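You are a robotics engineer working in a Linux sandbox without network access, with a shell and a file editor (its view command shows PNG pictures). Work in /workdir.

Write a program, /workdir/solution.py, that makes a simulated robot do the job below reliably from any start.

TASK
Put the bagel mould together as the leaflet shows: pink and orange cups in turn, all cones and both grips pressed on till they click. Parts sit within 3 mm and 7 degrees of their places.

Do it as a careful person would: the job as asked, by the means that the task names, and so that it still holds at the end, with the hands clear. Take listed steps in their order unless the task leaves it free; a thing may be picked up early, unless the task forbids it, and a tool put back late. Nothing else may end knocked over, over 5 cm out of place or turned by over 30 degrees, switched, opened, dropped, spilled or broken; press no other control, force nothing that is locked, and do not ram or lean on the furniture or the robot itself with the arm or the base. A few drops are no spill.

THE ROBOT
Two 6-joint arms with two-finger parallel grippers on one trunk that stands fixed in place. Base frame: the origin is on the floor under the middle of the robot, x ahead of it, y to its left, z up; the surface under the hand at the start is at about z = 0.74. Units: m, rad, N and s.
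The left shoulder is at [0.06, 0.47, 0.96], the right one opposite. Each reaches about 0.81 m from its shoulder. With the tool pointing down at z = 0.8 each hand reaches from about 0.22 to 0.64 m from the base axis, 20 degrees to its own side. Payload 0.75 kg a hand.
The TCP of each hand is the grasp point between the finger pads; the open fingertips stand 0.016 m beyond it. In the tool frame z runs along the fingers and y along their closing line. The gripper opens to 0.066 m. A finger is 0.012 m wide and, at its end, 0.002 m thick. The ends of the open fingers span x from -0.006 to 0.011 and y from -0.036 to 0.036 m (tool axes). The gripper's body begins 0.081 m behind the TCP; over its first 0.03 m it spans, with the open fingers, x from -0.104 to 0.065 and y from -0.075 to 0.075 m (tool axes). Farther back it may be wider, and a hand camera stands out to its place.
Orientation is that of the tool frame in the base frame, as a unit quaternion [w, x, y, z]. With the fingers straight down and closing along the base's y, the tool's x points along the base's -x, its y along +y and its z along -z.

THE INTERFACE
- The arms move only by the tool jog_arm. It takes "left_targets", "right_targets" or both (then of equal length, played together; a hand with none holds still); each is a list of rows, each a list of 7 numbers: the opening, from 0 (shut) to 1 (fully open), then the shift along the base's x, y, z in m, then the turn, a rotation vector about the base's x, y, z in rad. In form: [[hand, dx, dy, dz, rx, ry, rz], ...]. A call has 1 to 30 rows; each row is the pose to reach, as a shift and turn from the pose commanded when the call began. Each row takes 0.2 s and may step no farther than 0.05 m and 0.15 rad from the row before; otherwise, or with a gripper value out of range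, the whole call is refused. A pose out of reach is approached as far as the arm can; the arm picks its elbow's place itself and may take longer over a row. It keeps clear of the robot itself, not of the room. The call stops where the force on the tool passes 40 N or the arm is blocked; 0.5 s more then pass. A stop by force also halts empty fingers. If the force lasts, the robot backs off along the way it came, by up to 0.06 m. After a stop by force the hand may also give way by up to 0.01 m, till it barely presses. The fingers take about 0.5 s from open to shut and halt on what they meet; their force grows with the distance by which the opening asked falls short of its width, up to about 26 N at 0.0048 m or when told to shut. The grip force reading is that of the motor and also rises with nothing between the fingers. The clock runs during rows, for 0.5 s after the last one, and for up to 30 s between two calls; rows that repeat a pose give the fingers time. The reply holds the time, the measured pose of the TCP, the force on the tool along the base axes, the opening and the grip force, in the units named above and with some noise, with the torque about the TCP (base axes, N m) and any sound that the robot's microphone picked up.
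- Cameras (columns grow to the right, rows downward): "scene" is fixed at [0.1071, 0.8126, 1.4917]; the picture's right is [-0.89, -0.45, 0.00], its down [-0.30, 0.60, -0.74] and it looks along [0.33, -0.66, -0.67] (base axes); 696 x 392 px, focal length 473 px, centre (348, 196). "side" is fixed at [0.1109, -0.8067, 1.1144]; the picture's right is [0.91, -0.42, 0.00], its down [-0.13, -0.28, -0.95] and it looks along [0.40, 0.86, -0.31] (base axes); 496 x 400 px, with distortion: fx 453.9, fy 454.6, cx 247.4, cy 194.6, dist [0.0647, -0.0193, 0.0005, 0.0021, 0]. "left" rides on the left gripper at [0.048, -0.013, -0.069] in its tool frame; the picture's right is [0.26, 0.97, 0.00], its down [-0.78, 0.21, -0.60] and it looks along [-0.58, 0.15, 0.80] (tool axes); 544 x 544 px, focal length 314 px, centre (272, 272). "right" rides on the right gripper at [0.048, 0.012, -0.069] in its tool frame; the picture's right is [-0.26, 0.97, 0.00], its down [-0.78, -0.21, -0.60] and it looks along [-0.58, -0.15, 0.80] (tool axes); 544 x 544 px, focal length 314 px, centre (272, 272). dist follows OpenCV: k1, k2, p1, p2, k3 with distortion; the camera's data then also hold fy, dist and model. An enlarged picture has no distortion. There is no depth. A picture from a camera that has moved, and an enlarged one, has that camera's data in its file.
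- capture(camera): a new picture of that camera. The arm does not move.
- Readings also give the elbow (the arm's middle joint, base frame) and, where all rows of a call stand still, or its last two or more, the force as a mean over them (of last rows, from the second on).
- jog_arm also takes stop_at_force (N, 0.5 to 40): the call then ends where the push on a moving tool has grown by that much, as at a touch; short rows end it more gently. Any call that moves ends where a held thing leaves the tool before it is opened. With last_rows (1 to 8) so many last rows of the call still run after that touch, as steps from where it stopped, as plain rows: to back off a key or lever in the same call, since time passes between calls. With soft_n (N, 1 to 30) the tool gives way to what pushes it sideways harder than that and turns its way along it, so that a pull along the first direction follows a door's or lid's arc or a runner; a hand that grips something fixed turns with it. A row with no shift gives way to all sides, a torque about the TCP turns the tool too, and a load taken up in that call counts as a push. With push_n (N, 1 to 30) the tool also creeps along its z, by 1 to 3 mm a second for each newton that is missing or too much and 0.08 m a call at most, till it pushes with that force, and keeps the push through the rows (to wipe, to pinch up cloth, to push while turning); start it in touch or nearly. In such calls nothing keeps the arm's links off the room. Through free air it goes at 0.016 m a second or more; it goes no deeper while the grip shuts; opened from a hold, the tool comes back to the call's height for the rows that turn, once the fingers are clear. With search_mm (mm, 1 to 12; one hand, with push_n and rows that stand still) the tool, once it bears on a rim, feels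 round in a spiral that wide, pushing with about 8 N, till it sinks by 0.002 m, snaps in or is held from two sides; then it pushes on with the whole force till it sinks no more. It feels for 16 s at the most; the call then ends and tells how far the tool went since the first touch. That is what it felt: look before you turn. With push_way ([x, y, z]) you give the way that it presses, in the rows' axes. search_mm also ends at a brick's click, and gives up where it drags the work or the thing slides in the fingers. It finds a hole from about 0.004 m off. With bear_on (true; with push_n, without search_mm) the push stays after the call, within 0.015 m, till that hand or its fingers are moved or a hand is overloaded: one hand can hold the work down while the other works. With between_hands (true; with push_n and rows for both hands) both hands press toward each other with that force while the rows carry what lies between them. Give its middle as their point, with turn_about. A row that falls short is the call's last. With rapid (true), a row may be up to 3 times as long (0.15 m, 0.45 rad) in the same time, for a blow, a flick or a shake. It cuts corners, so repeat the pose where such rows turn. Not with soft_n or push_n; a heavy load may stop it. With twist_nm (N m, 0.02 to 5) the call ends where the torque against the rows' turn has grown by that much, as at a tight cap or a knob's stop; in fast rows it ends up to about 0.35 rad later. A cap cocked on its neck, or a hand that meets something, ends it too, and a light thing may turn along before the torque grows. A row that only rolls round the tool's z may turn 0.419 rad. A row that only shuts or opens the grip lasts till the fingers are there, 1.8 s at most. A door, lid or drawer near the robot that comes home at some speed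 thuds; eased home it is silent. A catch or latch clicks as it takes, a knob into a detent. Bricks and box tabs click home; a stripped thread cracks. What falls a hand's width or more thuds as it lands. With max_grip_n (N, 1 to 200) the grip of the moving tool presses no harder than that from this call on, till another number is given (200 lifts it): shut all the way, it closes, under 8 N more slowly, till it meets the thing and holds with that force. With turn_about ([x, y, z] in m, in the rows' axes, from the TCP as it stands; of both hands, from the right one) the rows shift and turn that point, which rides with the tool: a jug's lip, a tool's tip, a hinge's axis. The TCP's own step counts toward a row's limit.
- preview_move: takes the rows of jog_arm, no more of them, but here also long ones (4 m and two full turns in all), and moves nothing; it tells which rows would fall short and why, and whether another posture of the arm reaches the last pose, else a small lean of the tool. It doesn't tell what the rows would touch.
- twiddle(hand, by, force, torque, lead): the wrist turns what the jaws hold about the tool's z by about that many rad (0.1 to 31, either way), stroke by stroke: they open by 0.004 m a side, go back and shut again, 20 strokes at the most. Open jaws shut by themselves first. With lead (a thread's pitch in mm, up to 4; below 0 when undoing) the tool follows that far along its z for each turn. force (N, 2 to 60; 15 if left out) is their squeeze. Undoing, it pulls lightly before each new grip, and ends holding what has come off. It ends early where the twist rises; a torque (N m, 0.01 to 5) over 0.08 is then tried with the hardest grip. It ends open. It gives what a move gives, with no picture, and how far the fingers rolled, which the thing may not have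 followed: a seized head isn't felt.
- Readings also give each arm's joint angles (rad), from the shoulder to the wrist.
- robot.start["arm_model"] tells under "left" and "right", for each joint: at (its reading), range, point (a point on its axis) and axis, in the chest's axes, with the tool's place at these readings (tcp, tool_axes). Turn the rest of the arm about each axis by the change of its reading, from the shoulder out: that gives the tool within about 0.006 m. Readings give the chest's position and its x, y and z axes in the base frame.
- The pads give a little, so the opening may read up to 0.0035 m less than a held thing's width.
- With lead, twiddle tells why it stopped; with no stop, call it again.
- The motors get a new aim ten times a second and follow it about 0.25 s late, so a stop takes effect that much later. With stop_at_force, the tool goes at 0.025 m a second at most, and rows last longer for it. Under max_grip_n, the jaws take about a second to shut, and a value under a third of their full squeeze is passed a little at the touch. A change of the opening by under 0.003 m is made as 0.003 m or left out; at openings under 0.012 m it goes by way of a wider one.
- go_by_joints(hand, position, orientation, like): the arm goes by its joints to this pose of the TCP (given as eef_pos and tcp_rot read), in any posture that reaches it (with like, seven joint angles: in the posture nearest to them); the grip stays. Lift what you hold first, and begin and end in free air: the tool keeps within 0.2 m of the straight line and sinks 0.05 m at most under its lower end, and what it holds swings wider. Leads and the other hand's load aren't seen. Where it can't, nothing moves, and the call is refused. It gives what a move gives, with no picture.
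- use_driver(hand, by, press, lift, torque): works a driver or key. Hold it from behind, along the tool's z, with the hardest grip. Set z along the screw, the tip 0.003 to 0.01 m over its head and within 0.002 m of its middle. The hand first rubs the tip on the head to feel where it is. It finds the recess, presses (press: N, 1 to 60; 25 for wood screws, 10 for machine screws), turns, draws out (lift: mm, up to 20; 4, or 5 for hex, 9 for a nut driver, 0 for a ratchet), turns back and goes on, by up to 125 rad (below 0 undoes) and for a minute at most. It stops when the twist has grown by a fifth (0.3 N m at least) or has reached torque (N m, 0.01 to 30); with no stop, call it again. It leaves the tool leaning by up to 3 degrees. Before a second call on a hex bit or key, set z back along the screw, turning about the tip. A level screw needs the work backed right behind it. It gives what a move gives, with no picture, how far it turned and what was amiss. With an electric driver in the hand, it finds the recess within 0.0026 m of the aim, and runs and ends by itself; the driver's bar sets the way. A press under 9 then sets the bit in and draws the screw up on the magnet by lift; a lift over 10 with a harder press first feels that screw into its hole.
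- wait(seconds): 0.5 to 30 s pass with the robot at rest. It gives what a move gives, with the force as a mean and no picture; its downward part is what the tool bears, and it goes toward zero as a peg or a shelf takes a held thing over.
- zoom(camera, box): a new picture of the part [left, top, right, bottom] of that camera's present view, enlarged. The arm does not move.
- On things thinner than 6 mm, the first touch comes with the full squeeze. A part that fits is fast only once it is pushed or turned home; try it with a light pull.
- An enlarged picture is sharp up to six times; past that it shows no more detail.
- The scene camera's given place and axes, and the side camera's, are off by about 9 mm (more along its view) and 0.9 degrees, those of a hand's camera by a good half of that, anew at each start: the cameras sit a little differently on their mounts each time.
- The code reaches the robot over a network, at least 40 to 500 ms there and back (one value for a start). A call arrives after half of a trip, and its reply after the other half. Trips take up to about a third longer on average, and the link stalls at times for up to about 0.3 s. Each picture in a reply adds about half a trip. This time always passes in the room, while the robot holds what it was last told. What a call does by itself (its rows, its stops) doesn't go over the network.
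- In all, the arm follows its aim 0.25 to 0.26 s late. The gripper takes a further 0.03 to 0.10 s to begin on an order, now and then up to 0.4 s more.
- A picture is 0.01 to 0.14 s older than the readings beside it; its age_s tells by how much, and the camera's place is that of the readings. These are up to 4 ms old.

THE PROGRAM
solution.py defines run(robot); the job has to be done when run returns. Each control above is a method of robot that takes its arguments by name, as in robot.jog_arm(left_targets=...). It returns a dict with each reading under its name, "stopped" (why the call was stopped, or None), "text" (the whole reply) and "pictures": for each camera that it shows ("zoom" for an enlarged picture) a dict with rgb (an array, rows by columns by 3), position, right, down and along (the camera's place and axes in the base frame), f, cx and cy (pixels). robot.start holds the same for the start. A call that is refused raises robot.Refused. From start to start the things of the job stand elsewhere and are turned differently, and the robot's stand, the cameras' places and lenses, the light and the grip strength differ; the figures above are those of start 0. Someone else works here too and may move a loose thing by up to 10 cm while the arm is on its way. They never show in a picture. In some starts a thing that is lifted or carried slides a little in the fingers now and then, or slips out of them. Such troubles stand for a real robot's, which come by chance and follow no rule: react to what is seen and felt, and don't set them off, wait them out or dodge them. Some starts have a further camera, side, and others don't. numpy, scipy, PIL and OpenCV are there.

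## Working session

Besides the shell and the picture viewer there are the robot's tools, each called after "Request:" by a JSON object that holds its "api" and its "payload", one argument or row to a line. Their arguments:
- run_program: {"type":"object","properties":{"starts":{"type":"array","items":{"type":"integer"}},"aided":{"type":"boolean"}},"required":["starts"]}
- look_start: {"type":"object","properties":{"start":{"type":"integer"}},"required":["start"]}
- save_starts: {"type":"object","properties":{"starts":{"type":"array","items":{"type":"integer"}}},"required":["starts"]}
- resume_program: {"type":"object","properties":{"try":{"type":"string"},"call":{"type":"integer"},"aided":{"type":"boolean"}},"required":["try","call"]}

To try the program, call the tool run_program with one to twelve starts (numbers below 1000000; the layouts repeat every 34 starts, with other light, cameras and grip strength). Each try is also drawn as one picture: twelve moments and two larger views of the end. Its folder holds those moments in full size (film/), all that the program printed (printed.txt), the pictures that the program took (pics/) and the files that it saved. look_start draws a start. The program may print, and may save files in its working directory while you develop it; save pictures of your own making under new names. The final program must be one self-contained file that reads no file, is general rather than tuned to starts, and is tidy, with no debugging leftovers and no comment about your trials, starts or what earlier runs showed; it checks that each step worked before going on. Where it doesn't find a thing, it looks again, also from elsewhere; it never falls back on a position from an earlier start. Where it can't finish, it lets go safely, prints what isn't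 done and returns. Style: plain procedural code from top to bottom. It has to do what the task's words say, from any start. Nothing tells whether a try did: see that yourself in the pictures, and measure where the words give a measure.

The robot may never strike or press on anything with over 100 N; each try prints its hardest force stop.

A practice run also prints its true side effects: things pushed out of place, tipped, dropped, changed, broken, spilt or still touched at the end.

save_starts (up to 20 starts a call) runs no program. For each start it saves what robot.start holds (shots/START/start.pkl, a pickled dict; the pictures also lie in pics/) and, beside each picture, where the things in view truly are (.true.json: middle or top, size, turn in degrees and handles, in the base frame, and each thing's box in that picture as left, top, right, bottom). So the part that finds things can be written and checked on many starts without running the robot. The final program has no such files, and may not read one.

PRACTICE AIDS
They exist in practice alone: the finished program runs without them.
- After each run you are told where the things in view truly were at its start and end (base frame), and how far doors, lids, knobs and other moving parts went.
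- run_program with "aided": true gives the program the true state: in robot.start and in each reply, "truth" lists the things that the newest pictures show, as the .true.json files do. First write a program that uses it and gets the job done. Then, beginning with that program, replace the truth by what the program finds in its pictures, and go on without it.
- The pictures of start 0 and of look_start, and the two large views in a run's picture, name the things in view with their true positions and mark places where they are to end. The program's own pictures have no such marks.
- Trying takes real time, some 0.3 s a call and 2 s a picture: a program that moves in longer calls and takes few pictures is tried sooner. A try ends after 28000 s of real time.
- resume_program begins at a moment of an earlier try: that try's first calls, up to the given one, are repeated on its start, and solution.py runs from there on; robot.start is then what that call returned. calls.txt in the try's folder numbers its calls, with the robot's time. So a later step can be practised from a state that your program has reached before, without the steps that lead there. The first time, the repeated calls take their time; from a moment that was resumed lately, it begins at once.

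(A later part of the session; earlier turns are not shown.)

```bash
cd /workdir/dev; cat p2_see.py
```

```text
# ---------------------------------------------------------------- shapes

def lathe(*rings):
    angles = np.linspace(0, 2 * np.pi, 40, endpoint=False)
    return np.vstack([np.c_[r * np.cos(angles), r * np.sin(angles), np.full(40, z)] for r, z in rings])


def slab(half_x, half_y, corner, *heights):
    """A rounded rectangle at these heights."""
    return np.vstack([ring + np.sign(ring) * [half_x - corner, half_y - corner, 0.0]
                      for ring in (lathe((corner, z))[1::2] for z in heights)])


# The frame's origin is the middle of the plate's top; a part's is the middle of its underside.
PLATE = 0.016
HOLES = [np.array([0.0836 * i, 0.0418 * j, 0.0]) for i in (-1, 0, 1) for j in (-1, 1)]
HOLE_RADIUS = 0.0295
RIBS = [np.array([0.1476 * i, 0.0, 0.0]) for i in (-1, 1)]
FLANGE, CUP_HEIGHT, CUP_FLOOR, CONE_HEIGHT, GRIP_HEIGHT = 0.0138, 0.0285, 0.003, 0.035, 0.0142
SOLIDS = {
    "cup": [lathe((0.0321, FLANGE), (0.0324, FLANGE + 0.0013), (0.0321, FLANGE + 0.0026)),
            lathe((0.029, FLANGE), (0.029, CUP_HEIGHT - 0.0008), (0.0284, CUP_HEIGHT)),
            lathe((0.02, 0.0), (0.026, 0.0034), (0.0288, 0.0084), (0.0288, FLANGE))],
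    "cone": [lathe((0.0102, 0.0), (0.0107, 0.0006), (0.0079, 0.007)), lathe((0.008, 0.007), (0.0069, 0.018)),
             lathe((0.0069, 0.018), (0.0067, 0.032), (0.0054, 0.034), (0.002, CONE_HEIGHT))],
    "grip": [np.vstack([slab(0.030, 0.010, 0.0028, 0.0, 0.012), slab(0.0274, 0.0074, 0.0028, GRIP_HEIGHT)])],
    "frame": [slab(0.1336, 0.0918, 0.004, 0.0, -PLATE), slab(0.1596, 0.038, 0.004, 0.0, -0.004)]
             + [slab(0.002, 0.022, 0.001, 0.0, 0.01) + rib for rib in RIBS],
}
SHAPE = {"pink": "cup", "orange": "cup", "cone": "cone", "grip": "grip", "frame": "frame"}
COUNT = {"pink": 3, "orange": 3, "cone": 6, "grip": 2}
MIDDLE = {"cup": 0.016, "cone": 0.0155, "grip": 0.007}
LYING = about_y(np.radians(96.5))


def solids(thing):
    return SOLIDS[SHAPE[thing["kind"]]]


def middle(part):
    return part["pose"][0] + MIDDLE[SHAPE[part["kind"]]] * part["pose"][1][:, 2]


def resting(shape, spot, axes, level=TABLE):
    """The pose in which a part with these axes rests on a level, its middle over the spot."""
    lowest = min((piece @ axes[2]).min() for piece in SOLIDS[shape])
    return np.r_[spot[:2] - MIDDLE[shape] * axes[:2, 2], level - lowest], axes


def frame_lines(pose):
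    """The plate's edges as a camera sees them: short lines that have the plate on their left."""
    def facing(lines):
        sight, out = -pose[0] @ pose[1] - lines.mean(1), np.cross(lines[:, 1] - lines[:, 0], UP)
        return (sight * out).sum(1) / length(out) / length(sight)

    circle = lathe((HOLE_RADIUS, 0.0))[::-1]
    holes = np.vstack([np.stack([circle, np.roll(circle, -1, axis=0)], 1) + hole for hole in HOLES])
    holes[facing(holes) > 0, :, 2] = -0.003
    lines = [holes]
    for a, b, count, skirt in (((-0.125, -0.0918), (0.125, -0.0918), 50, True), ((0.1336, -0.085), (0.1336, -0.045), 12, True),
                               ((0.137, -0.0395), (0.154, -0.0354), 7, False), ((0.1597, -0.029), (0.1597, 0.029), 20, False),
                               ((0.154, 0.0354), (0.137, 0.0395), 7, False), ((0.1336, 0.045), (0.1336, 0.085), 12, True)):
        row = np.linspace((*a, 0.0), (*b, 0.0), count + 1)
        both = np.vstack([np.stack([row[:-1], row[1:]], 1) * sign for sign in (1, -1)])
        lines.append(both[facing(both) < 0.04] if skirt else both)
    return np.vstack(lines)


def finger_lines(gap):
    """The edges that outline both fingertips in the hand's camera."""
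    lines = []
    for a, b, count in (((0.0096, 0.0125, -0.024), (0.005, 0.001, 0.0), 12), ((0.005, 0.0, 0.0), (-0.005, 0.0, 0.0), 8),
                        ((-0.005, 0.0, 0.0), (-0.0172, 0.0033, -0.036), 12)):
        row = np.linspace(a, b, count + 3)[1:-1] + TIP + [0.0, gap / 2, 0.0]
        lines += [np.stack([row[:-1], row[1:]], 1), np.stack([row[1:], row[:-1]], 1) * [1, -1, 1]]
    return np.vstack(lines)


def finger_solids(gap):
    corners = np.array([(x, y, z) for z, xs, ys in ((0.0, (-0.005, 0.005), (0.0, 0.002)),
                                                    (-0.06, (-0.026, 0.017), (0.005, 0.031)),
                                                    (-0.085, (-0.034, 0.02), (0.007, 0.031))) for x in xs for y in ys])
    return [(corners + TIP + [0.0, gap / 2, 0.0]) * [1, s, 1] for s in (1, -1)]


# ---------------------------------------------------------------- pictures

def take_view(hand):
    return as_view(hand, link["robot"].capture(camera=hand)["pictures"][hand])


def as_view(hand, picture):
    """A picture with the joint readings at its moment, as the camera's given pose tells them."""
    arm = arms[hand]
    axes = Rotation.from_matrix(np.array([picture[k] for k in ("right", "down", "along")]).T).as_matrix() @ MOUNT_AXES[hand].T
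    weight = np.repeat([4.0, 1.0], 3)
    miss = pose_miss(forward(hand, arm["q"]), (np.array(picture["position"]) - axes @ MOUNT_PLACE[hand], axes)) * weight
    rows = jacobian(hand, arm["q"]) * weight[:, None]
    q = arm["q"] + np.linalg.solve(rows.T @ rows + 0.3 * np.eye(6), rows.T @ miss)
    link["views"] = link.get("views", 0) + 1
    return {"hand": hand, "q": q, "gap": arm["gap"], "rgb": np.array(picture["rgb"]), "f": picture["f"],
            "centre": np.array([picture["cx"], picture["cy"]]) - 0.5, "number": link["views"], "features": {}}


def camera_pose(view):
    arm = arms[view["hand"]]
    place, axes = tool_pose(view["hand"], view["q"])
    return place + axes @ arm["camera"][0], axes @ arm["camera"][1]


def seen_from(camera, pose):
    """A pose in the axes of another."""
    return (pose[0] - camera[0]) @ camera[1], camera[1].T @ pose[1]


def carried(carrier, pose):
    """The reverse of seen_from."""
    return carrier[0] + carrier[1] @ pose[0], carrier[1] @ pose[1]


def pixels(view, pose, points):
    """Where points of a thing show whose pose is given in the camera's axes."""
    local = points @ pose[1].T + pose[0]
    return view["centre"] + view["f"] * local[..., :2] / np.maximum(local[..., 2:], 0.004)


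def base_pixels(view, points):
    return pixels(view, seen_from(camera_pose(view), (np.zeros(3), np.eye(3))), points)


def on_level(view, spots, height):
    """The points at this height that show at these pixels."""
    place, axes = camera_pose(view)
    rays = np.c_[(np.reshape(spots, (-1, 2)) - view["centre"]) / view["f"], np.ones(np.size(spots) // 2)] @ axes.T
    return place + rays * (height - place[2]) / np.minimum(rays[:, 2:], -0.02)


def paint(mask, view, pose, pieces, margin):
    for piece in pieces:
        if (piece @ pose[1][2] + pose[0][2]).max() > 0.004:
            hull = cv2.convexHull(np.round(pixels(view, pose, piece)).astype(np.int32))
            cv2.fillConvexPoly(mask, hull, 1)
            cv2.polylines(mask, [hull], True, 1, 2 * margin)
    return mask


def finger_mask(view, margin=4):
    pose = seen_from(arms[view["hand"]]["camera"], (np.zeros(3), np.eye(3)))
    return paint(np.zeros(view["rgb"].shape[:2], np.uint8), view, pose, finger_solids(view["gap"]), margin)


def things_mask(view, things, margin=4):
    """The fingers and these things, as they should show."""
    mask, camera = finger_mask(view), camera_pose(view)
    for thing in things:
        paint(mask, view, seen_from(camera, thing["pose"]), solids(thing), margin)
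    return mask


def feature(view, name):
    if name not in view["features"]:
        view["features"][name] = highlight(view["rgb"], name)
    return view["features"][name]


def highlight(rgb, name):
    """A picture in which the named thing or tint is brighter than what lies around it."""
    rgb = cv2.GaussianBlur(rgb.astype(np.float32), (0, 0), 0.8)
    r, g, b = cv2.split(rgb)
    total = r + g + b + 30
    if name == "frame":
        return np.log(r + b + 20) * 1.5
    if name == "cone":
        return np.log(np.maximum(np.minimum(g, b) - 0.7 * abs(r - g), 0) + 40) * 2
    if name in ("cup", "grip"):
        return (r - g if name == "cup" else (g + b) / 2 - r) / 40
    if name in ("red", "teal"):
        return (r - g if name == "red" else (g + b) / 2 - r) / total
    dark = np.median(rgb[total < np.percentile(total, 8)], axis=0) + 0.1
    tint = length(rgb - (total[..., None] - 30) * dark / dark.sum()) / (total + 30)
    return -np.minimum(tint / 0.03 + np.maximum(total - 360, 0) / 150, 1.3)


def sample(image, spots, outside=0.0):
    flat = cv2.remap(image, spots.reshape(len(spots), -1, 2).astype(np.float32), None, cv2.INTER_LINEAR, borderValue=outside)
    return flat.reshape(spots.shape[:-1] + image.shape[2:])


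# ---------------------------------------------------------------- fitting outlines

def silhouette(view, pose, pieces):
    """The outline of a union of convex pieces, as short lines."""
    spots = [pixels(view, pose, piece).astype(np.float32) for piece in pieces]
    hulls = [cv2.convexHull(spot, clockwise=True, returnPoints=False).ravel() for spot in spots]
    lines = []
    for i, (piece, spot, hull) in enumerate(zip(pieces, spots, hulls)):
        loop = np.r_[hull, hull[0]]
        run = np.r_[0.0, np.cumsum(length(np.diff(spot[loop], axis=0)))]
        marks = np.linspace(0.0, run[-1], int(np.clip(run[-1] / 4, 24, 120)))
        row = np.array([np.interp(marks, run, column) for column in piece[loop].T]).T
        outer = [all(cv2.pointPolygonTest(spots[j][hulls[j]], (float(u), float(v)), True) < 0.2 for j in range(len(pieces)) if j != i)
                 for u, v in pixels(view, pose, (row[1:] + row[:-1]) / 2)]
        lines.append(np.stack([row[:-1], row[1:]], 1)[outer])
    return np.vstack(lines)


def line_normals(view, pose, lines):
    ends = pixels(view, pose, lines)
    along = ends[:, 1] - ends[:, 0]
    return ends.mean(1), along[:, ::-1] * [-1, 1] / (length(along)[:, None] + 1e-9)


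def match_edges(view, image, hidden, pose, lines, span):
    """For each line in sight, the steepest fall of the image across it."""
    spots, normals = line_normals(view, pose, lines)
    sight = sample(hidden.astype(np.float32), spots, 1.0) == 0
    sight &= (spots > 3).all(1) & (spots < np.array(hidden.shape[::-1]) - 4).all(1)
    if not sight.any():
        return None
    spots, normals = spots[sight], normals[sight]
    offsets = np.arange(-span - 2, span + 2.1, 0.5)
    across = spots[:, None] + normals[:, None] * offsets[:, None]
    fall = -ndimage.gaussian_filter1d(sample(image, np.clip(across, 0, np.array(hidden.shape[::-1]) - 1)), 1.3, axis=1, order=1)
    best, each = fall[:, 4:-4].argmax(1) + 4, np.arange(len(spots))
    a, b, c = fall[each, best - 1], fall[each, best], fall[each, best + 1]
    shift = offsets[best] + 0.5 * np.clip((a - c) / np.minimum(2 * (a - 2 * b + c), -1e-9), -1, 1)
    edges = spots + normals * shift[:, None]
    clear = (b > 0.02) & (sample(hidden.astype(np.float32), edges, 1.0) == 0)
    return {"points": lines[sight].mean(1)[clear], "edges": edges[clear], "normals": normals[clear],
            "sought": len(spots), "sight": sight.mean()}


def edge_misses(view, pose, match):
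    return ((pixels(view, pose, match["points"]) - match["edges"]) * match["normals"]).sum(1)


def fit_outline(view, image, hidden, outline, pose_of, guess, spread, spans, start=None):
    """Fits a pose to the image's edges. The outline is either lines or a list of convex pieces."""
    x = np.array(guess if start is None else start, float)
    for span in spans:
        lines = silhouette(view, pose_of(x), outline) if isinstance(outline, list) else outline
        match = match_edges(view, image, hidden, pose_of(x), lines, span)
        if match is None or len(match["points"]) < 8:
            return {"x": x, "share": 0.0, "sight": 0.0, "count": 0}
        noise = max(1.5, span / 3)
        x = solve(lambda y: edge_misses(view, pose_of(y), match) / noise, x, guess, spread, max(0.5, span / 5) / noise)
    count = np.exp(-(edge_misses(view, pose_of(x), match) / 1.2) ** 2).sum()
    return {"x": x, "share": count / match["sought"], "sight": match["sight"], "count": count}


def nudged(pose, x):
    return pose[0] + x[:3], turn(x[3:]) @ pose[1]


# ---------------------------------------------------------------- the table from above

CELL = 0.002
GRID = np.stack(np.meshgrid(np.arange(0.1, 1.1, CELL), np.arange(-0.9, 0.9, CELL), [0.0]), -1)[:, :, 0]


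def cell_of(points):
    return (points[..., :2] - GRID[0, 0, :2]) / CELL


def from_above(view, image, height, margin=4):
    """The image on the level grid; zero where it shows nothing."""
    return sample(np.where(finger_mask(view, margin), 0, image).astype(np.float32), base_pixels(view, GRID + height * UP))


def table_colour(view):
    """The usual colour of the table in this picture."""
    spots = np.mgrid[4:view["rgb"].shape[0]:8, 4:view["rgb"].shape[1]:8].reshape(2, -1)
    places = on_level(view, spots[::-1].T, TABLE)
    colours = view["rgb"][tuple(spots)].astype(float)
    green = colours[:, 1] / (colours.sum(1) + 30)
    usable = (finger_mask(view, 20)[tuple(spots)] == 0) & (colours[:, 1] < 1.5 * colours[:, 0])
    weight = usable * (0.01 + (abs(places[:, 0] - 0.5) < 0.25) * (abs(places[:, 1]) < 0.65))
    order = np.argsort(green)
    rank = np.cumsum(weight[order]) / weight.sum()
    return np.median(colours[order][(rank > 0.6) & (rank < 0.95) & usable[order]], axis=0)


def over_table(view, name):
    """By how much each pixel exceeds the table in a feature."""
    return feature(view, name) - highlight(table_colour(view)[None, None], name)[0, 0]


def frame_stencil(yaw):
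    grid = np.stack(np.meshgrid(*[np.arange(-48, 49) * 2 * CELL] * 2, [0.0]), -1)[:, :, 0] @ about_z(yaw)
    x, y = abs(grid[..., 0]), abs(grid[..., 1])
    plate = ((x < 0.134) & (y < 0.092)) | ((x < 0.16) & (y < 0.036))
    holes = np.any([length(grid - hole) < HOLE_RADIUS for hole in HOLES], axis=0)
    return (np.where(plate & ~holes, 1.0, np.where(holes, -1.2, -0.6)) * ((x < 0.17) & (y < 0.115))).astype(np.float32)


def spot_frame(view):
    """The frame's pose in the camera's axes, sought all over a picture; None if it does not show."""
    bright = np.where(feature(view, "red") > 0.055, -1.0, np.clip((over_table(view, "frame") - 0.4) * 5, -1, 1))
    plan = from_above(view, bright, TABLE + PLATE, 20)[::2, ::2].copy()
    finds = [(cv2.minMaxLoc(cv2.matchTemplate(plan, frame_stencil(yaw), cv2.TM_CCORR)), yaw) for yaw in np.radians(np.arange(0, 180, 4))]
    for _ in range(2):
        (_, _, _, (column, row)), yaw = max(finds, key=lambda find: find[0][1])
        sighted = sight_frame(view, (GRID[2 * (row + 48), 2 * (column + 48)] + (TABLE + PLATE) * UP, about_z(yaw)), 0.55)
        if sighted is not None:
            return sighted
        finds = [find for find in finds if abs(np.sin(find[1] - yaw)) > 0.5]
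    return None


def sight_frame(view, pose, sight):
    """The frame's pose in the camera's axes, by its outline alone; None if it does not fit."""
    rough = seen_from(camera_pose(view), pose)
    fit = fit_outline(view, feature(view, "frame"), finger_mask(view, 8), frame_lines(rough), lambda x: nudged(rough, x),
                      np.zeros(6), [0.03, 0.03, 0.03, 0.1, 0.1, 0.1], (20, 14, 9, 6, 4, 3, 2))
    return nudged(rough, fit["x"]) if fit["share"] > 0.72 and fit["sight"] > sight else None


def level_pose(pose):
    """A frame pose laid flat on the table."""
    return np.r_[pose[0][:2], TABLE + PLATE], about_z(bearing(pose[1][:, 0]))


# ---------------------------------------------------------------- calibration

def calibrate_camera(views):
    """Finds how the camera sits on the hand from where the fingertips show."""
    hand = views[0]["hand"]
    mount, tool = (MOUNT_PLACE[hand], MOUNT_AXES[hand]), (np.zeros(3), np.eye(3))
    images, lines = [feature(view, "fingers") for view in views], finger_lines(views[0]["gap"])
    normals = line_normals(views[0], seen_from(mount, tool), lines)[1]
    shifts = np.stack(np.meshgrid(*[np.arange(-0.015, 0.0151, 0.0015)] * 3), -1).reshape(-1, 3)
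    spots = pixels(views[0], seen_from(mount, tool), lines.mean(1) - shifts[:, None])
    image = np.mean(images, axis=0)
    contrast = (sample(image, spots - 4 * normals) - sample(image, spots + 4 * normals)).mean(1)
    fit = fit_outline(views[0], image, np.zeros(image.shape), lines, lambda x: seen_from(nudged(mount, x), tool), np.zeros(6),
                      [0.01, 0.01, 0.01, 0.012, 0.012, 0.012], (8, 5, 3, 2), np.r_[shifts[contrast.argmax()], 0, 0, 0])
    arms[hand]["mount"], arms[hand]["camera"] = nudged(mount, fit["x"]), nudged(mount, fit["x"])
    return fit["share"]


def calibrate_arms(sightings):
    """Fits each arm's joint offsets, and the frame's pose, to (view, frame in camera) pairs. Returns the worst miss."""
    place, axes = world["frame"]["pose"]

    def misses(x):
        world["frame"]["pose"] = nudged((place, axes), np.r_[x[:2], 0, 0, 0, x[2]])
        for arm, y in zip(arms.values(), x[3:].reshape(2, 15)):
            arm["offsets"], arm["base"], arm["camera"] = y[:6], y[6:9], nudged(arm["mount"], y[9:])
        rows = []
        for view, sighted in sightings:
            camera = camera_pose(view)
            expected = seen_from(camera, world["frame"]["pose"])
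            if expected[1][:, 0] @ sighted[1][:, 0] < 0:
                expected = expected[0], expected[1] @ about_z(np.pi)
            rows.append(pose_miss(expected, sighted) / np.repeat([0.0004 + 0.001 * sighted[0][2], 0.005], 3))
        return np.concatenate(rows)

    spread = np.r_[0.1, 0.1, 0.3, np.tile([0.02, 0.012, 0.012, 0.06, 0.06, 0.06] + [0.003] * 3 + [0.0004] * 3 + [0.006] * 3, 2)]
    guess = np.r_[0, 0, 0, np.tile(np.r_[np.zeros(8), 0.003, np.zeros(6)], 2)]
    x = solve(misses, solve(misses, guess, guess, spread, 1000.0), guess, spread, 2.5)
    return abs(misses(x)).reshape(-1, 6).max(1)
```

```bash
cd /workdir/dev; cat p3_find.py
```

```text
# ---------------------------------------------------------------- finding things

def largest_patch(mask, radius):
    _, labels, stats, _ = cv2.connectedComponentsWithStats(cv2.morphologyEx(mask.astype(np.uint8), cv2.MORPH_OPEN, disc(radius)))
    return (labels == 1 + stats[1:, cv2.CC_STAT_AREA].argmax()).astype(np.uint8) if len(stats) > 1 else labels.astype(np.uint8)


def map_room(views):
    """Maps the table's top, and the leaflet as a steep slope that begins at its foot."""
    bare, bright = np.zeros((2,) + GRID.shape[:2])
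    for view in views:
        light, (r, g, b) = over_table(view, "frame"), table_colour(view)
        rgb = cv2.blur(view["rgb"].astype(np.float32), (5, 5))
        green = (2 * rgb[..., 1] - rgb[..., 0] - rgb[..., 2]) / (rgb.sum(2) + 30) > 0.5 * (2 * g - r - b) / (r + g + b + 30)
        bare += from_above(view, np.where(green & (abs(light) < 0.6), 1.0, -0.5), TABLE, 12)
        white = (light > 0.6) & (feature(view, "red") < 0.067) & (things_mask(view, [world["frame"]], 8) == 0)
        bright += from_above(view, np.where(white, 1.0, -0.5), TABLE, 12)
    top = largest_patch(bare > 0, 0.012)
    world["table"] = cv2.fillConvexPoly(top, cv2.convexHull(cv2.findNonZero(top)), 1)
    leaflet = largest_patch((bright > 0) & (GRID[..., 0] > 0.55) & (world["table"] > 0), 0.012)
    depth = np.cumsum(np.maximum.accumulate(leaflet, axis=1), axis=1) * CELL
    world["room"] = cv2.dilate((TABLE + np.minimum(3.0 * depth, 0.3)).astype(np.float32), disc(0.012))


def placed_parts():
    return [seat["part"] for seat in world["seats"] if seat["part"] is not None]


def part_mask(view, shape):
    red = feature(view, "red") > 0.067
    if shape == "cone":
        others = things_mask(view, [world["frame"]] + placed_parts(), 5) | cv2.dilate(red.astype(np.uint8), np.ones((5, 5)))
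        return (over_table(view, shape) > 0.6) & (others == 0)
    return red if shape == "cup" else feature(view, "teal") > 0.17


def blobs(view, mask, shape):
    """The middle and the bearing of each patch on the table that is about as large as such a part."""
    shrink, least, most = {"cup": (0.014, 4e-4, 4e-3), "cone": (0.002, 1e-4, 1.2e-3), "grip": (0.004, 3e-4, 2.5e-3)}[shape]
    plan = (from_above(view, mask, TABLE + 0.012, 2) > 0.5).astype(np.uint8)
    plan = cv2.erode(cv2.morphologyEx(plan, cv2.MORPH_CLOSE, disc(shrink / 3)), disc(shrink))
    _, labels, stats, _ = cv2.connectedComponentsWithStats(plan)
    for label in np.flatnonzero((stats[:, cv2.CC_STAT_AREA] * CELL ** 2 > least) & (stats[:, cv2.CC_STAT_AREA] * CELL ** 2 < most)):
        points = GRID[labels == label]
        spot = points.mean(0)
        if height_under(world["table"], spot) and height_under(world["room"], spot) < TABLE + 0.05:
            yield spot, bearing(np.linalg.eigh(np.cov(points[:, :2].T))[1][:, 1])


def spans_for(view, pose, slack):
    """Search widths in pixels, from this many metres down to the finest."""
    return np.round(np.geomspace(np.clip(slack * view["f"] / pose[0][2], 3, 30), 2, 5))


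def fit_part(view, shape, pose, spread, slack, hidden, axes=np.eye(3), squash=0.0):
    """Fits a part's outline near a pose; spread tells how far it may be off, along and about the axes."""
    camera, pivot = camera_pose(view), MIDDLE[shape] * pose[1][:, 2]

    def moved(x):
        turned = turn(axes @ x[3:])
        return pose[0] + axes @ x[:3] + pivot - turned @ pivot, turned @ pose[1]

    across = axes[:, 1] @ pose[1]
    pieces = [piece - squash * np.outer(piece @ across, across) for piece in SOLIDS[shape]]
    fit = fit_outline(view, feature(view, shape), hidden, pieces, lambda x: seen_from(camera, moved(x)),
                      np.zeros(6), spread, spans_for(view, seen_from(camera, pose), slack))
    return dict(fit, pose=moved(fit["x"]))


def find_parts(view, shape, mask):
    """The parts of one shape that lie or stand on the table in this picture."""
    hidden, found = finger_mask(view), []
    for spot, yaw in blobs(view, mask, shape):
        if any(length(spot[:2] - middle(part)[:2]) < 0.025 for part in placed_parts()):
            continue
        attitudes = [about_z(yaw)] + ([about_z(yaw) @ LYING, about_z(yaw + np.pi) @ LYING] if shape == "cone" else [])
        fit = max((fit_part(view, shape, resting(shape, spot, axes), [0.006, 0.006, 0.002, 1e-4, 1e-4, 0.3], 0.005, hidden)
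                   for axes in attitudes), key=lambda fit: fit["share"])
        if fit["share"] > 0.5 and fit["sight"] > 0.55:
            part = {"kind": shape, "pose": fit["pose"], "view": view["number"],
                    "merit": fit["share"] * fit["sight"] - 0.6 * length(spot + TABLE * UP - camera_pose(view)[0])}
            if shape == "cup":
                _, g, b = np.median(sample(view["rgb"], base_pixels(view, lathe((0.02, 0.02)) + fit["pose"][0])[None])[0], axis=0)
                part["kind"] = "pink" if b > 0.85 * g else "orange"
            found.append(part)
    return found


def forget(part):
    world["parts"] = [other for other in world["parts"] if other is not part]


def note_parts(view, wanted=None):
    """Brings the list of loose parts up to date with a picture; the wanted one always takes the new pose."""
    hidden = things_mask(view, [world["frame"]] + placed_parts(), 10).astype(np.float32)
    for shape in MIDDLE:
        mask = part_mask(view, shape)
        for part in [part for part in world["parts"] if SHAPE[part["kind"]] == shape]:
            spots = base_pixels(view, middle(part) + lathe((0.003, 0.0), (0.008, 0.0)))
            if not sample(hidden, spots, 1.0).any() and not sample(mask.astype(np.float32), spots).any():
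                forget(part)
        for new in find_parts(view, shape, mask):
            old = next((part for part in world["parts"] if SHAPE[part["kind"]] == shape
                        and length(middle(part)[:2] - middle(new)[:2]) < (0.02 if shape == "cone" else 0.03)), None)
            if old is None:
                world["parts"].append(new)
            elif old is wanted or new["merit"] > old["merit"]:
                old.update(new)


def seat_pose(seat):
    return carried(world["frame"]["pose"], (seat["place"], seat["axes"]))


def shift_frame(pose):
    """Notes a new pose of the frame; what sits in it goes along."""
    for part in placed_parts():
        part["pose"] = carried(pose, seen_from(world["frame"]["pose"], part["pose"]))
    world["frame"]["pose"] = pose


def in_hand(view):
    """The held part, as a list of none or one."""
    arm = arms[view["hand"]]
    return [] if arm["held"] is None else [dict(arm["held"], pose=carried(tool_pose(view["hand"], view["q"]), arm["hold"]))]


def track_frame(view, pivot):
    """Refits the frame's pose close up, as it shows around the pivot. False if it is not there."""
    camera, (place, axes) = camera_pose(view), level_pose(world["frame"]["pose"])
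    hidden = things_mask(view, world["parts"] + placed_parts() + in_hand(view), 6)

    def moved(x):
        return pivot + x[:3] + turn(x[3:]) @ (place - pivot), turn(x[3:]) @ axes

    lines = frame_lines(seen_from(camera, (place, axes)))
    lines = lines[length(lines[:, 0] @ axes.T + place - pivot) < 0.16]
    fit = fit_outline(view, feature(view, "frame"), hidden, lines, lambda x: seen_from(camera, moved(x)), np.zeros(6),
                      [0.005, 0.005, 0.002, 0.005, 0.005, 0.03], (18, 11, 6, 4, 3, 2))
    note("frame", fit["x"] * 1000, fit["share"], fit["count"])
    if fit["share"] < 0.45 or fit["count"] < 20:
        return False
    shift_frame(moved(fit["x"]))
    return True


def track_hold(view):
    """Refits how the held part sits in the fingers. False if it does not show there."""
    arm, tool, part = arms[view["hand"]], tool_pose(view["hand"], view["q"]), in_hand(view)[0]
    squash = max(0.0, 1 - (view["gap"] + 0.0007) / arm["grasp"]["style"]["width"]) * (part["kind"] != "cone")
    fit = fit_part(view, SHAPE[part["kind"]], part["pose"], [0.003, 0.0005, 0.002, 0.01, 0.02, 0.01], 0.005, finger_mask(view, 3), tool[1], squash)
    note("hold", fit["x"] * 1000, fit["share"], fit["sight"])
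    if fit["share"] < 0.4:
        return False
    arm["hold"] = seen_from(tool, fit["pose"])
    return True
```

```bash
cd /workdir/dev; cat p4_plan.py
```

```text
# ---------------------------------------------------------------- keeping clear

BODY = np.array([(x, y, -0.075) for x in (-0.022, 0.022) for y in np.linspace(-0.075, 0.075, 11)]
                + [(x, y, z) for y in (-0.026, -0.009, 0.009, 0.026)
                   for x, z in ((0.038, -0.07), (0.055, -0.071), (0.066, -0.083), (0.066, -0.11), (-0.04, -0.08), (-0.06, -0.082),
                                (-0.08, -0.086), (-0.107, -0.096), (-0.107, -0.135))]
                + list(lathe((0.05, -0.15), (0.05, -0.22))[::5]))
FINGER = np.vstack([np.linspace(tip, root, 8) for tip, root in (
    ((0.005, 0, 0), (0.02, 0.005, -0.065)), ((0.005, 0.002, 0), (0.02, 0.028, -0.065)),
    ((-0.005, 0, 0), (-0.032, 0.005, -0.065)), ((-0.005, 0.002, 0), (-0.032, 0.028, -0.065)))]) + TIP
TRAVEL_HEIGHT = TABLE + 0.052


def finger_points(gap):
    finger = FINGER + [0.0, gap / 2, 0.0]
    return np.vstack([finger, finger * [1, -1, 1]])


def disc(radius):
    return cv2.getStructuringElement(cv2.MORPH_ELLIPSE, (2 * int(round(radius / CELL)) + 1,) * 2)


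def heights(skip=(), margin=0.004):
    """The height of everything on the table, but for the things to skip."""
    tops = np.full(GRID.shape[:2], TABLE, np.float32)
    things = [world["frame"]] + world["parts"] + placed_parts()
    pieces = [piece @ thing["pose"][1].T + thing["pose"][0] for thing in things if not any(thing is other for other in skip)
              for piece in solids(thing)]
    for piece in sorted(pieces, key=lambda piece: piece[:, 2].max()):
        cv2.fillConvexPoly(tops, cv2.convexHull(np.round(cell_of(piece)).astype(np.int32)), float(piece[:, 2].max()))
    return np.maximum(cv2.dilate(tops, disc(margin)), world["room"])


def height_under(tops, points):
    cells = np.clip(np.round(cell_of(points)).astype(int), 0, [tops.shape[1] - 1, tops.shape[0] - 1])
    return tops[cells[..., 1], cells[..., 0]]


def clearance(tops, pose, points):
    placed = points @ pose[1].T + pose[0]
    return (placed[:, 2] - height_under(tops, placed)).min()


def folds_in(q):
    """Whether the bracket on the hand would come near the forearm."""
    bracket = about_y(q[4]) @ about_z(q[5]) @ np.array([[-0.107, -0.107], [-0.024, 0.024], [0.062, 0.062]])
    return bool(((bracket[2] < 0.03) & (length(bracket[:2].T) < 0.05)).any())


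def strain(q):
    """How near a posture is to the ends of the joints' ranges."""
    ease = np.minimum(q - JOINT_LOW, JOINT_HIGH - q) / [0.1, 0.15, 0.35, 1.2, 0.4, 0.3]
    return (np.maximum(1 - ease, 0) ** 2).sum()


def posture(hand, pose, gap, tops, room=0.0):
    """The readings for a tool pose, or None if it is out of reach or touches something."""
    q = joints_for(hand, *pose)
    if q is None or folds_in(q + arms[hand]["offsets"]):
        return None
    return q if min(clearance(tops, pose, finger_points(gap)), clearance(tops, pose, BODY) - 0.008) > room else None


def moving_points(hand):
    arm = arms[hand]
    points = [finger_points(max(arm["gap"], arm["opening"])), BODY]
    if arm["held"] is not None:
        points += [piece[::4] @ arm["hold"][1].T + arm["hold"][0] for piece in solids(arm["held"])]
    return np.vstack(points)


def raised(hand, q, points):
    """The posture straight above this one in which the hand and its load clear all parts."""
    place, axes = tool_pose(hand, q)
    lift = TRAVEL_HEIGHT - (points @ axes[2] + place[2]).min()
    above = joints_for(hand, place + lift * UP, axes, slack=0.2) if lift > 0.002 else q
    return q - [0, lift / 0.5, 0, 0, 0, 0] if above is None else above


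def park_joints(hand):
    return np.array([0.0, -0.2, 1.95, 0.0, 1.35, 0.0])


def travel(hand, goal):
    """Up, across and down to a posture, with the other arm out of the way."""
    other = OTHER[hand]
    if abs(arms[other]["q"] - park_joints(other)).max() > 0.1 and not cross(other, park_joints(other)):
        return False
    return cross(hand, goal)


def cross(hand, goal):
    points, tops = moving_points(hand), np.maximum(heights(margin=0.01), TRAVEL_HEIGHT - 0.018)
    start, end = raised(hand, arms[hand]["q"], points), raised(hand, goal, points)

    def headroom(path):
        return min(-1.0 if folds_in(q) else clearance(tops, tool_pose(hand, q), points)
                   for a, b in zip(path, path[1:]) for q in np.linspace(a, b, int(abs(b - a).max() / 0.05) + 3)[1:-1])

    paths = [[start, end]]
    for lift in (0.05, 0.12, 0.25, 0.45):
        over = np.array([0, -lift, 0, 0, 0, 0])
        bend = np.array([0, -lift, lift, 0, -lift, 0])
        paths += [[start, (start + end) / 2 + over, end], [start, 0.85 * start + 0.15 * end + over, 0.15 * start + 0.85 * end + over, end],
                  [start, start + over + bend * [0, 1, 1, 0, 0.3, 0], end + over + bend * [0, 1, 1, 0, 0.3, 0], end]]
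    path = next((path for path in paths if headroom(path) > 0.008), None) or max(paths, key=headroom)
    path = [arms[hand]["q"]] + path + [goal]
    return drive(hand, [b for a, b in zip(path, path[1:]) if abs(b - a).max() > 1e-6] or [goal])


# ---------------------------------------------------------------- looking

def viewing_pose(hand, point, heading, lean, distance, tilt=0.36):
    """The tool pose whose camera has the point just beyond the fingertips, at this distance."""
    axes = tool_axes(heading, lean)
    ray = np.array([-np.sin(tilt), -0.1 * SIDE[hand], np.cos(tilt)])
    return point - axes @ (MOUNT_PLACE[hand] + distance * ray), axes


def overviews(hand):
    """Pictures down on this arm's half of the table, from the outside in."""
    views, s = [], SIDE[hand]
    arms[hand]["opening"] = FULL_GAP
    for x, y, heading, lean in ((0.46, 0.40, -1.57, 0.6), (0.46, 0.47, 1.57, 0.6), (0.47, 0.15, 1.57, 0.6), (0.42, 0.12, -0.1, 0.8)):
        axes = tool_axes(s * heading, lean)
        q = joints_for(hand, np.array([x, -s * y, 1.15]) - axes @ MOUNT_PLACE[hand], axes, slack=0.1)
        if q is not None and travel(hand, q):
            views.append(take_view(hand))
    return views


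def frame_views(hand, count):
    """Pictures of the frame with the wrist turned in ways that differ as much as can be."""
    centre, tops = world["frame"]["pose"][0], np.maximum(heights(margin=0.02), TABLE + 0.05)
    toward, postures = about_z(bearing(centre - shoulder(hand)))[:, 0], []
    for heading in ROUND[::2]:
        for lean in (-0.3, -0.05, 0.2, 0.45, 0.7):
            poses = [viewing_pose(hand, centre - back * toward, heading, lean, distance, 0.28)
                     for back in (0.0, 0.05) for distance in (0.22, 0.27)]
            postures += [q for q in (posture(hand, pose, FULL_GAP, tops, 0.015) for pose in poses) if q is not None][:1]
    chosen = []
    for _ in range(min(count, len(postures))):
        chosen.append(max(postures, key=lambda q: min([length((q - other) * [1, 1, 1, 1, 1.5, 0.4]) for other in chosen] + [9.0]) - 0.3 * strain(q)))
    chosen.sort(key=lambda q: -(q[3] + q[5]) * np.sign(arms[hand]["q"][5]))
    return [take_view(hand) for q in chosen if travel(hand, q)]


# ---------------------------------------------------------------- planning

ROUND = np.radians(np.arange(0, 360, 15))
LEANS = (0.25, 0.0, 0.45, 0.62, -0.3, -0.55)
HOVER = 0.045
NO_WAY = {"cost": np.inf}


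def cheapest(ways):
    return min(ways, key=lambda way: way["cost"], default=NO_WAY)


def upright(part):
    return part["pose"][1][2, 2] > 0.9


def styles(part):
    """The ways to hold a part: where along its axis, across what width, with which headings and lean."""
    shape, axes = SHAPE[part["kind"]], part["pose"][1]
    if shape == "grip":
        yaw = bearing(axes[:, 0]) + np.array([0.0, np.pi])
        kinds = [(0.009, 0.02, yaw, LEANS, 0.0), (0.009, 0.06, yaw + np.pi / 2, LEANS + (0.75, -0.8), 4.0)]
    elif upright(part):
        kinds = [(0.0238, 0.058, ROUND, LEANS + (0.72,), 0.0) if shape == "cup" else (0.027, 0.0135, ROUND, LEANS, 0.0)]
    else:
        yaw = bearing(axes[:, 2])
        kinds = [(0.025, 0.0135, [yaw + np.pi], (0.5, 0.6, 0.7, 0.25, -0.3, -0.6, -0.85), 0.0),
                 (0.025, 0.0135, [yaw], (-0.7, -0.85, -0.3, 0.25, 0.5, 0.72), 0.0),
                 (0.0175, 0.035, [yaw + np.pi / 2, yaw - np.pi / 2], (0.25, 0.55, 0.73, -0.5, -0.85), 2.0)]
    return [{"along": along, "width": width, "gap": min(width + 0.022, FULL_GAP), "headings": headings, "lean": lean,
             "cost": cost + (lean - 0.2) ** 2} for along, width, headings, leans, cost in kinds for lean in leans]


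def grasp_pose(part, style, heading):
    """The tool pose whose fingertips reach a little below the point that they pinch."""
    lean, axes = style["lean"], tool_axes(heading, style["lean"])
    beyond = (0.006 - 0.005 * abs(np.sin(lean))) / np.cos(lean)
    return part["pose"][0] + style["along"] * part["pose"][1][:, 2] + beyond * axes[:, 2] - axes @ TIP, axes


def height_maps(skip=()):
    """The heights with the margin that must be kept, and with the one that is better kept."""
    return heights(skip, 0.004), heights(skip, 0.014)


def ease(hand, pose, gap, maps):
    """What it costs to come down to a tool pose."""
    q = posture(hand, pose, gap, maps[0], -0.002)
    above = None if q is None else joints_for(hand, pose[0] + HOVER * UP, pose[1], slack=0.1)
    if above is None or abs(above - q).max() > 0.5:
        return np.inf
    return strain(q) + 0.04 * abs(q - arms[hand]["q"]).max() + (posture(hand, pose, gap, maps[1], -0.002) is None)


def best_grasp(hand, part, style, maps):
    poses = [grasp_pose(part, style, heading) for heading in style["headings"]]
    return cheapest({"cost": ease(hand, pose, style["gap"], maps) + style["cost"], "hand": hand, "part": part, "style": style,
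                     "heading": heading, "pose": pose, "hold": seen_from(pose, part["pose"])}
                    for heading, pose in zip(style["headings"], poses))


def grasps(part, maps, hands=SIDE):
    ways = [best_grasp(hand, part, style, maps) for hand in hands for style in styles(part)
            if length(middle(part)[:2] - shoulder(hand)[:2]) < 0.78]
    return sorted((way for way in ways if way["cost"] < np.inf), key=lambda way: way["cost"])


def holding(hold, pose):
    """The tool pose that gives the held part this pose."""
    axes = pose[1] @ hold[1].T
    return pose[0] - axes @ hold[0], axes


def release_gap(grasp):
    return min(grasp["style"]["width"] + 0.012, FULL_GAP)


def best_setting(grasp, poses, maps):
    return cheapest({"cost": ease(grasp["hand"], holding(grasp["hold"], pose), release_gap(grasp), maps), "pose": pose} for pose in poses)


def seat_poses(seat):
    place, axes = seat_pose(seat)
    return [(place, axes @ about_z(spin)) for spin in ((0.0, np.pi) if seat["kind"] == "grip" else ROUND)]


def seat_maps(seat):
    return height_maps([seat["cup"]["part"]] if seat["kind"] == "cone" else [])


def standing_axes(hold):
    """How a part held like this is best stood on the table; None if it would fall over."""
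    fingers = hold[1][2]
    lean = np.arccos(np.clip(-fingers[2], -1, 1))
    tilt = max(lean - (0.68 if hold[1][0, 2] > 0 else 0.82), 0.0)
    axis = np.cross(UP, fingers)
    return turn(tilt * axis / (length(axis) + 1e-9)) if tilt < 0.36 else None


def table_poses(grasp, spot, stand):
    shape = SHAPE[grasp["part"]["kind"]]
    axes = standing_axes(grasp["hold"]) if stand else grasp["part"]["pose"][1]
    return [] if axes is None else [resting(shape, spot, about_z(spin) @ axes) for spin in ROUND]


def free_spots(part, hands, toward):
    """Bare places on the table, the handiest for these arms first."""
    bare = (world["table"] > 0) & (heights([part], 0.002) < TABLE + 0.001) & (world["reserved"] == 0)
    room = cv2.distanceTransform(bare.astype(np.uint8), cv2.DIST_L2, 5)[::10, ::10] * CELL
    spots, radius = GRID[::10, ::10], 0.033 if SHAPE[part["kind"]] != "cone" else 0.015
    cost = sum(((length(spots[..., :2] - shoulder(hand)[:2]) - 0.5) / 0.12) ** 2 for hand in hands)
    cost = cost + 25 * np.maximum(radius + 0.045 - room, 0) + 2 * length(spots[..., :2] - toward[:2])
    fits = room > radius + 0.014
    chosen = []
    for spot in spots[fits][np.argsort(cost[fits])]:
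        if len(chosen) < 10 and all(length(spot - other) > 0.035 for other in chosen):
            chosen.append(spot)
    return chosen


def plan_mount(part, seat, maps, at_seat, hands=SIDE):
    """The best way to take a part straight to its seat."""
    if not upright(part):
        return NO_WAY
    ways = []
    for grasp in grasps(part, maps, hands):
        key = grasp["hand"], grasp["style"]["lean"], grasp["style"]["width"]
        if key not in at_seat:
            at_seat[key] = best_setting(grasp, seat_poses(seat), at_seat["maps"])["cost"]
        ways.append(dict(grasp, cost=grasp["cost"] + at_seat[key], spot=None))
    return cheapest(ways)


def plan_move(part, stand, takers, toward, worth):
    """The best way to move a part on the table; worth(part, maps) is what remains to do from there."""
    maps, ways = height_maps([part]), []
    options = [grasp for grasp in grasps(part, maps) if not stand or standing_axes(grasp["hold"]) is not None]
    for hand in SIDE:
        for spot in free_spots(part, [hand] + takers, toward):
            for grasp in [grasp for grasp in options if grasp["hand"] == hand][:3]:
                poses = table_poses(grasp, spot, stand)
                tilt = np.arccos(min(poses[0][1][2, 2], 1.0)) if stand else 0.0
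                for choice in [poses] if stand and part["kind"] != "grip" else [[pose] for pose in poses[::2]]:
                    setting = best_setting(grasp, choice, maps)
                    ways.append(dict(grasp, cost=grasp["cost"] + setting["cost"] + 4 * tilt, spot=spot, stand=stand, goal=setting["pose"]))
    best, known = NO_WAY, {}
    for way in sorted(ways, key=lambda way: way["cost"]):
        if way["cost"] >= best["cost"]:
            break
        axes = np.eye(3) if stand and part["kind"] != "grip" else way["goal"][1]
        key = tuple(np.round(np.r_[way["spot"], axes.ravel()], 2))
        if key not in known:
            known[key] = worth(dict(part, pose=resting(SHAPE[part["kind"]], way["spot"], axes)), maps)
        best = cheapest([best, dict(way, cost=way["cost"] + known[key])])
    return best


def plan_step(seat, parts):
    """The next thing to do toward filling a seat: mount a part, stand it where it can be mounted, or turn it first."""
    at_seat, place = {"maps": seat_maps(seat)}, seat_pose(seat)[0]
    parts = sorted(parts, key=lambda part: length(middle(part) - place) - upright(part))
    direct = cheapest(plan_mount(part, seat, height_maps([part]), at_seat) for part in parts)
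    if direct["cost"] < 2.5:
        return direct
    taker = min(SIDE, key=lambda hand: length(place - shoulder(hand)))

    def to_mount(part, maps):
        return plan_mount(part, seat, maps, at_seat)["cost"]

    def to_stand(part, maps):
        return cheapest(grasp for grasp in grasps(part, maps) if standing_axes(grasp["hold"]) is not None)["cost"]

    for part in parts:
        way = plan_move(part, True, [taker], place, to_mount)
        if min(way["cost"], direct["cost"]) < np.inf:
            return direct if direct["cost"] < way["cost"] + 1.5 else way
    for part in parts:
        way = plan_move(part, upright(part), [], place, to_stand)
        if way["cost"] < np.inf:
            return way
    return NO_WAY
```

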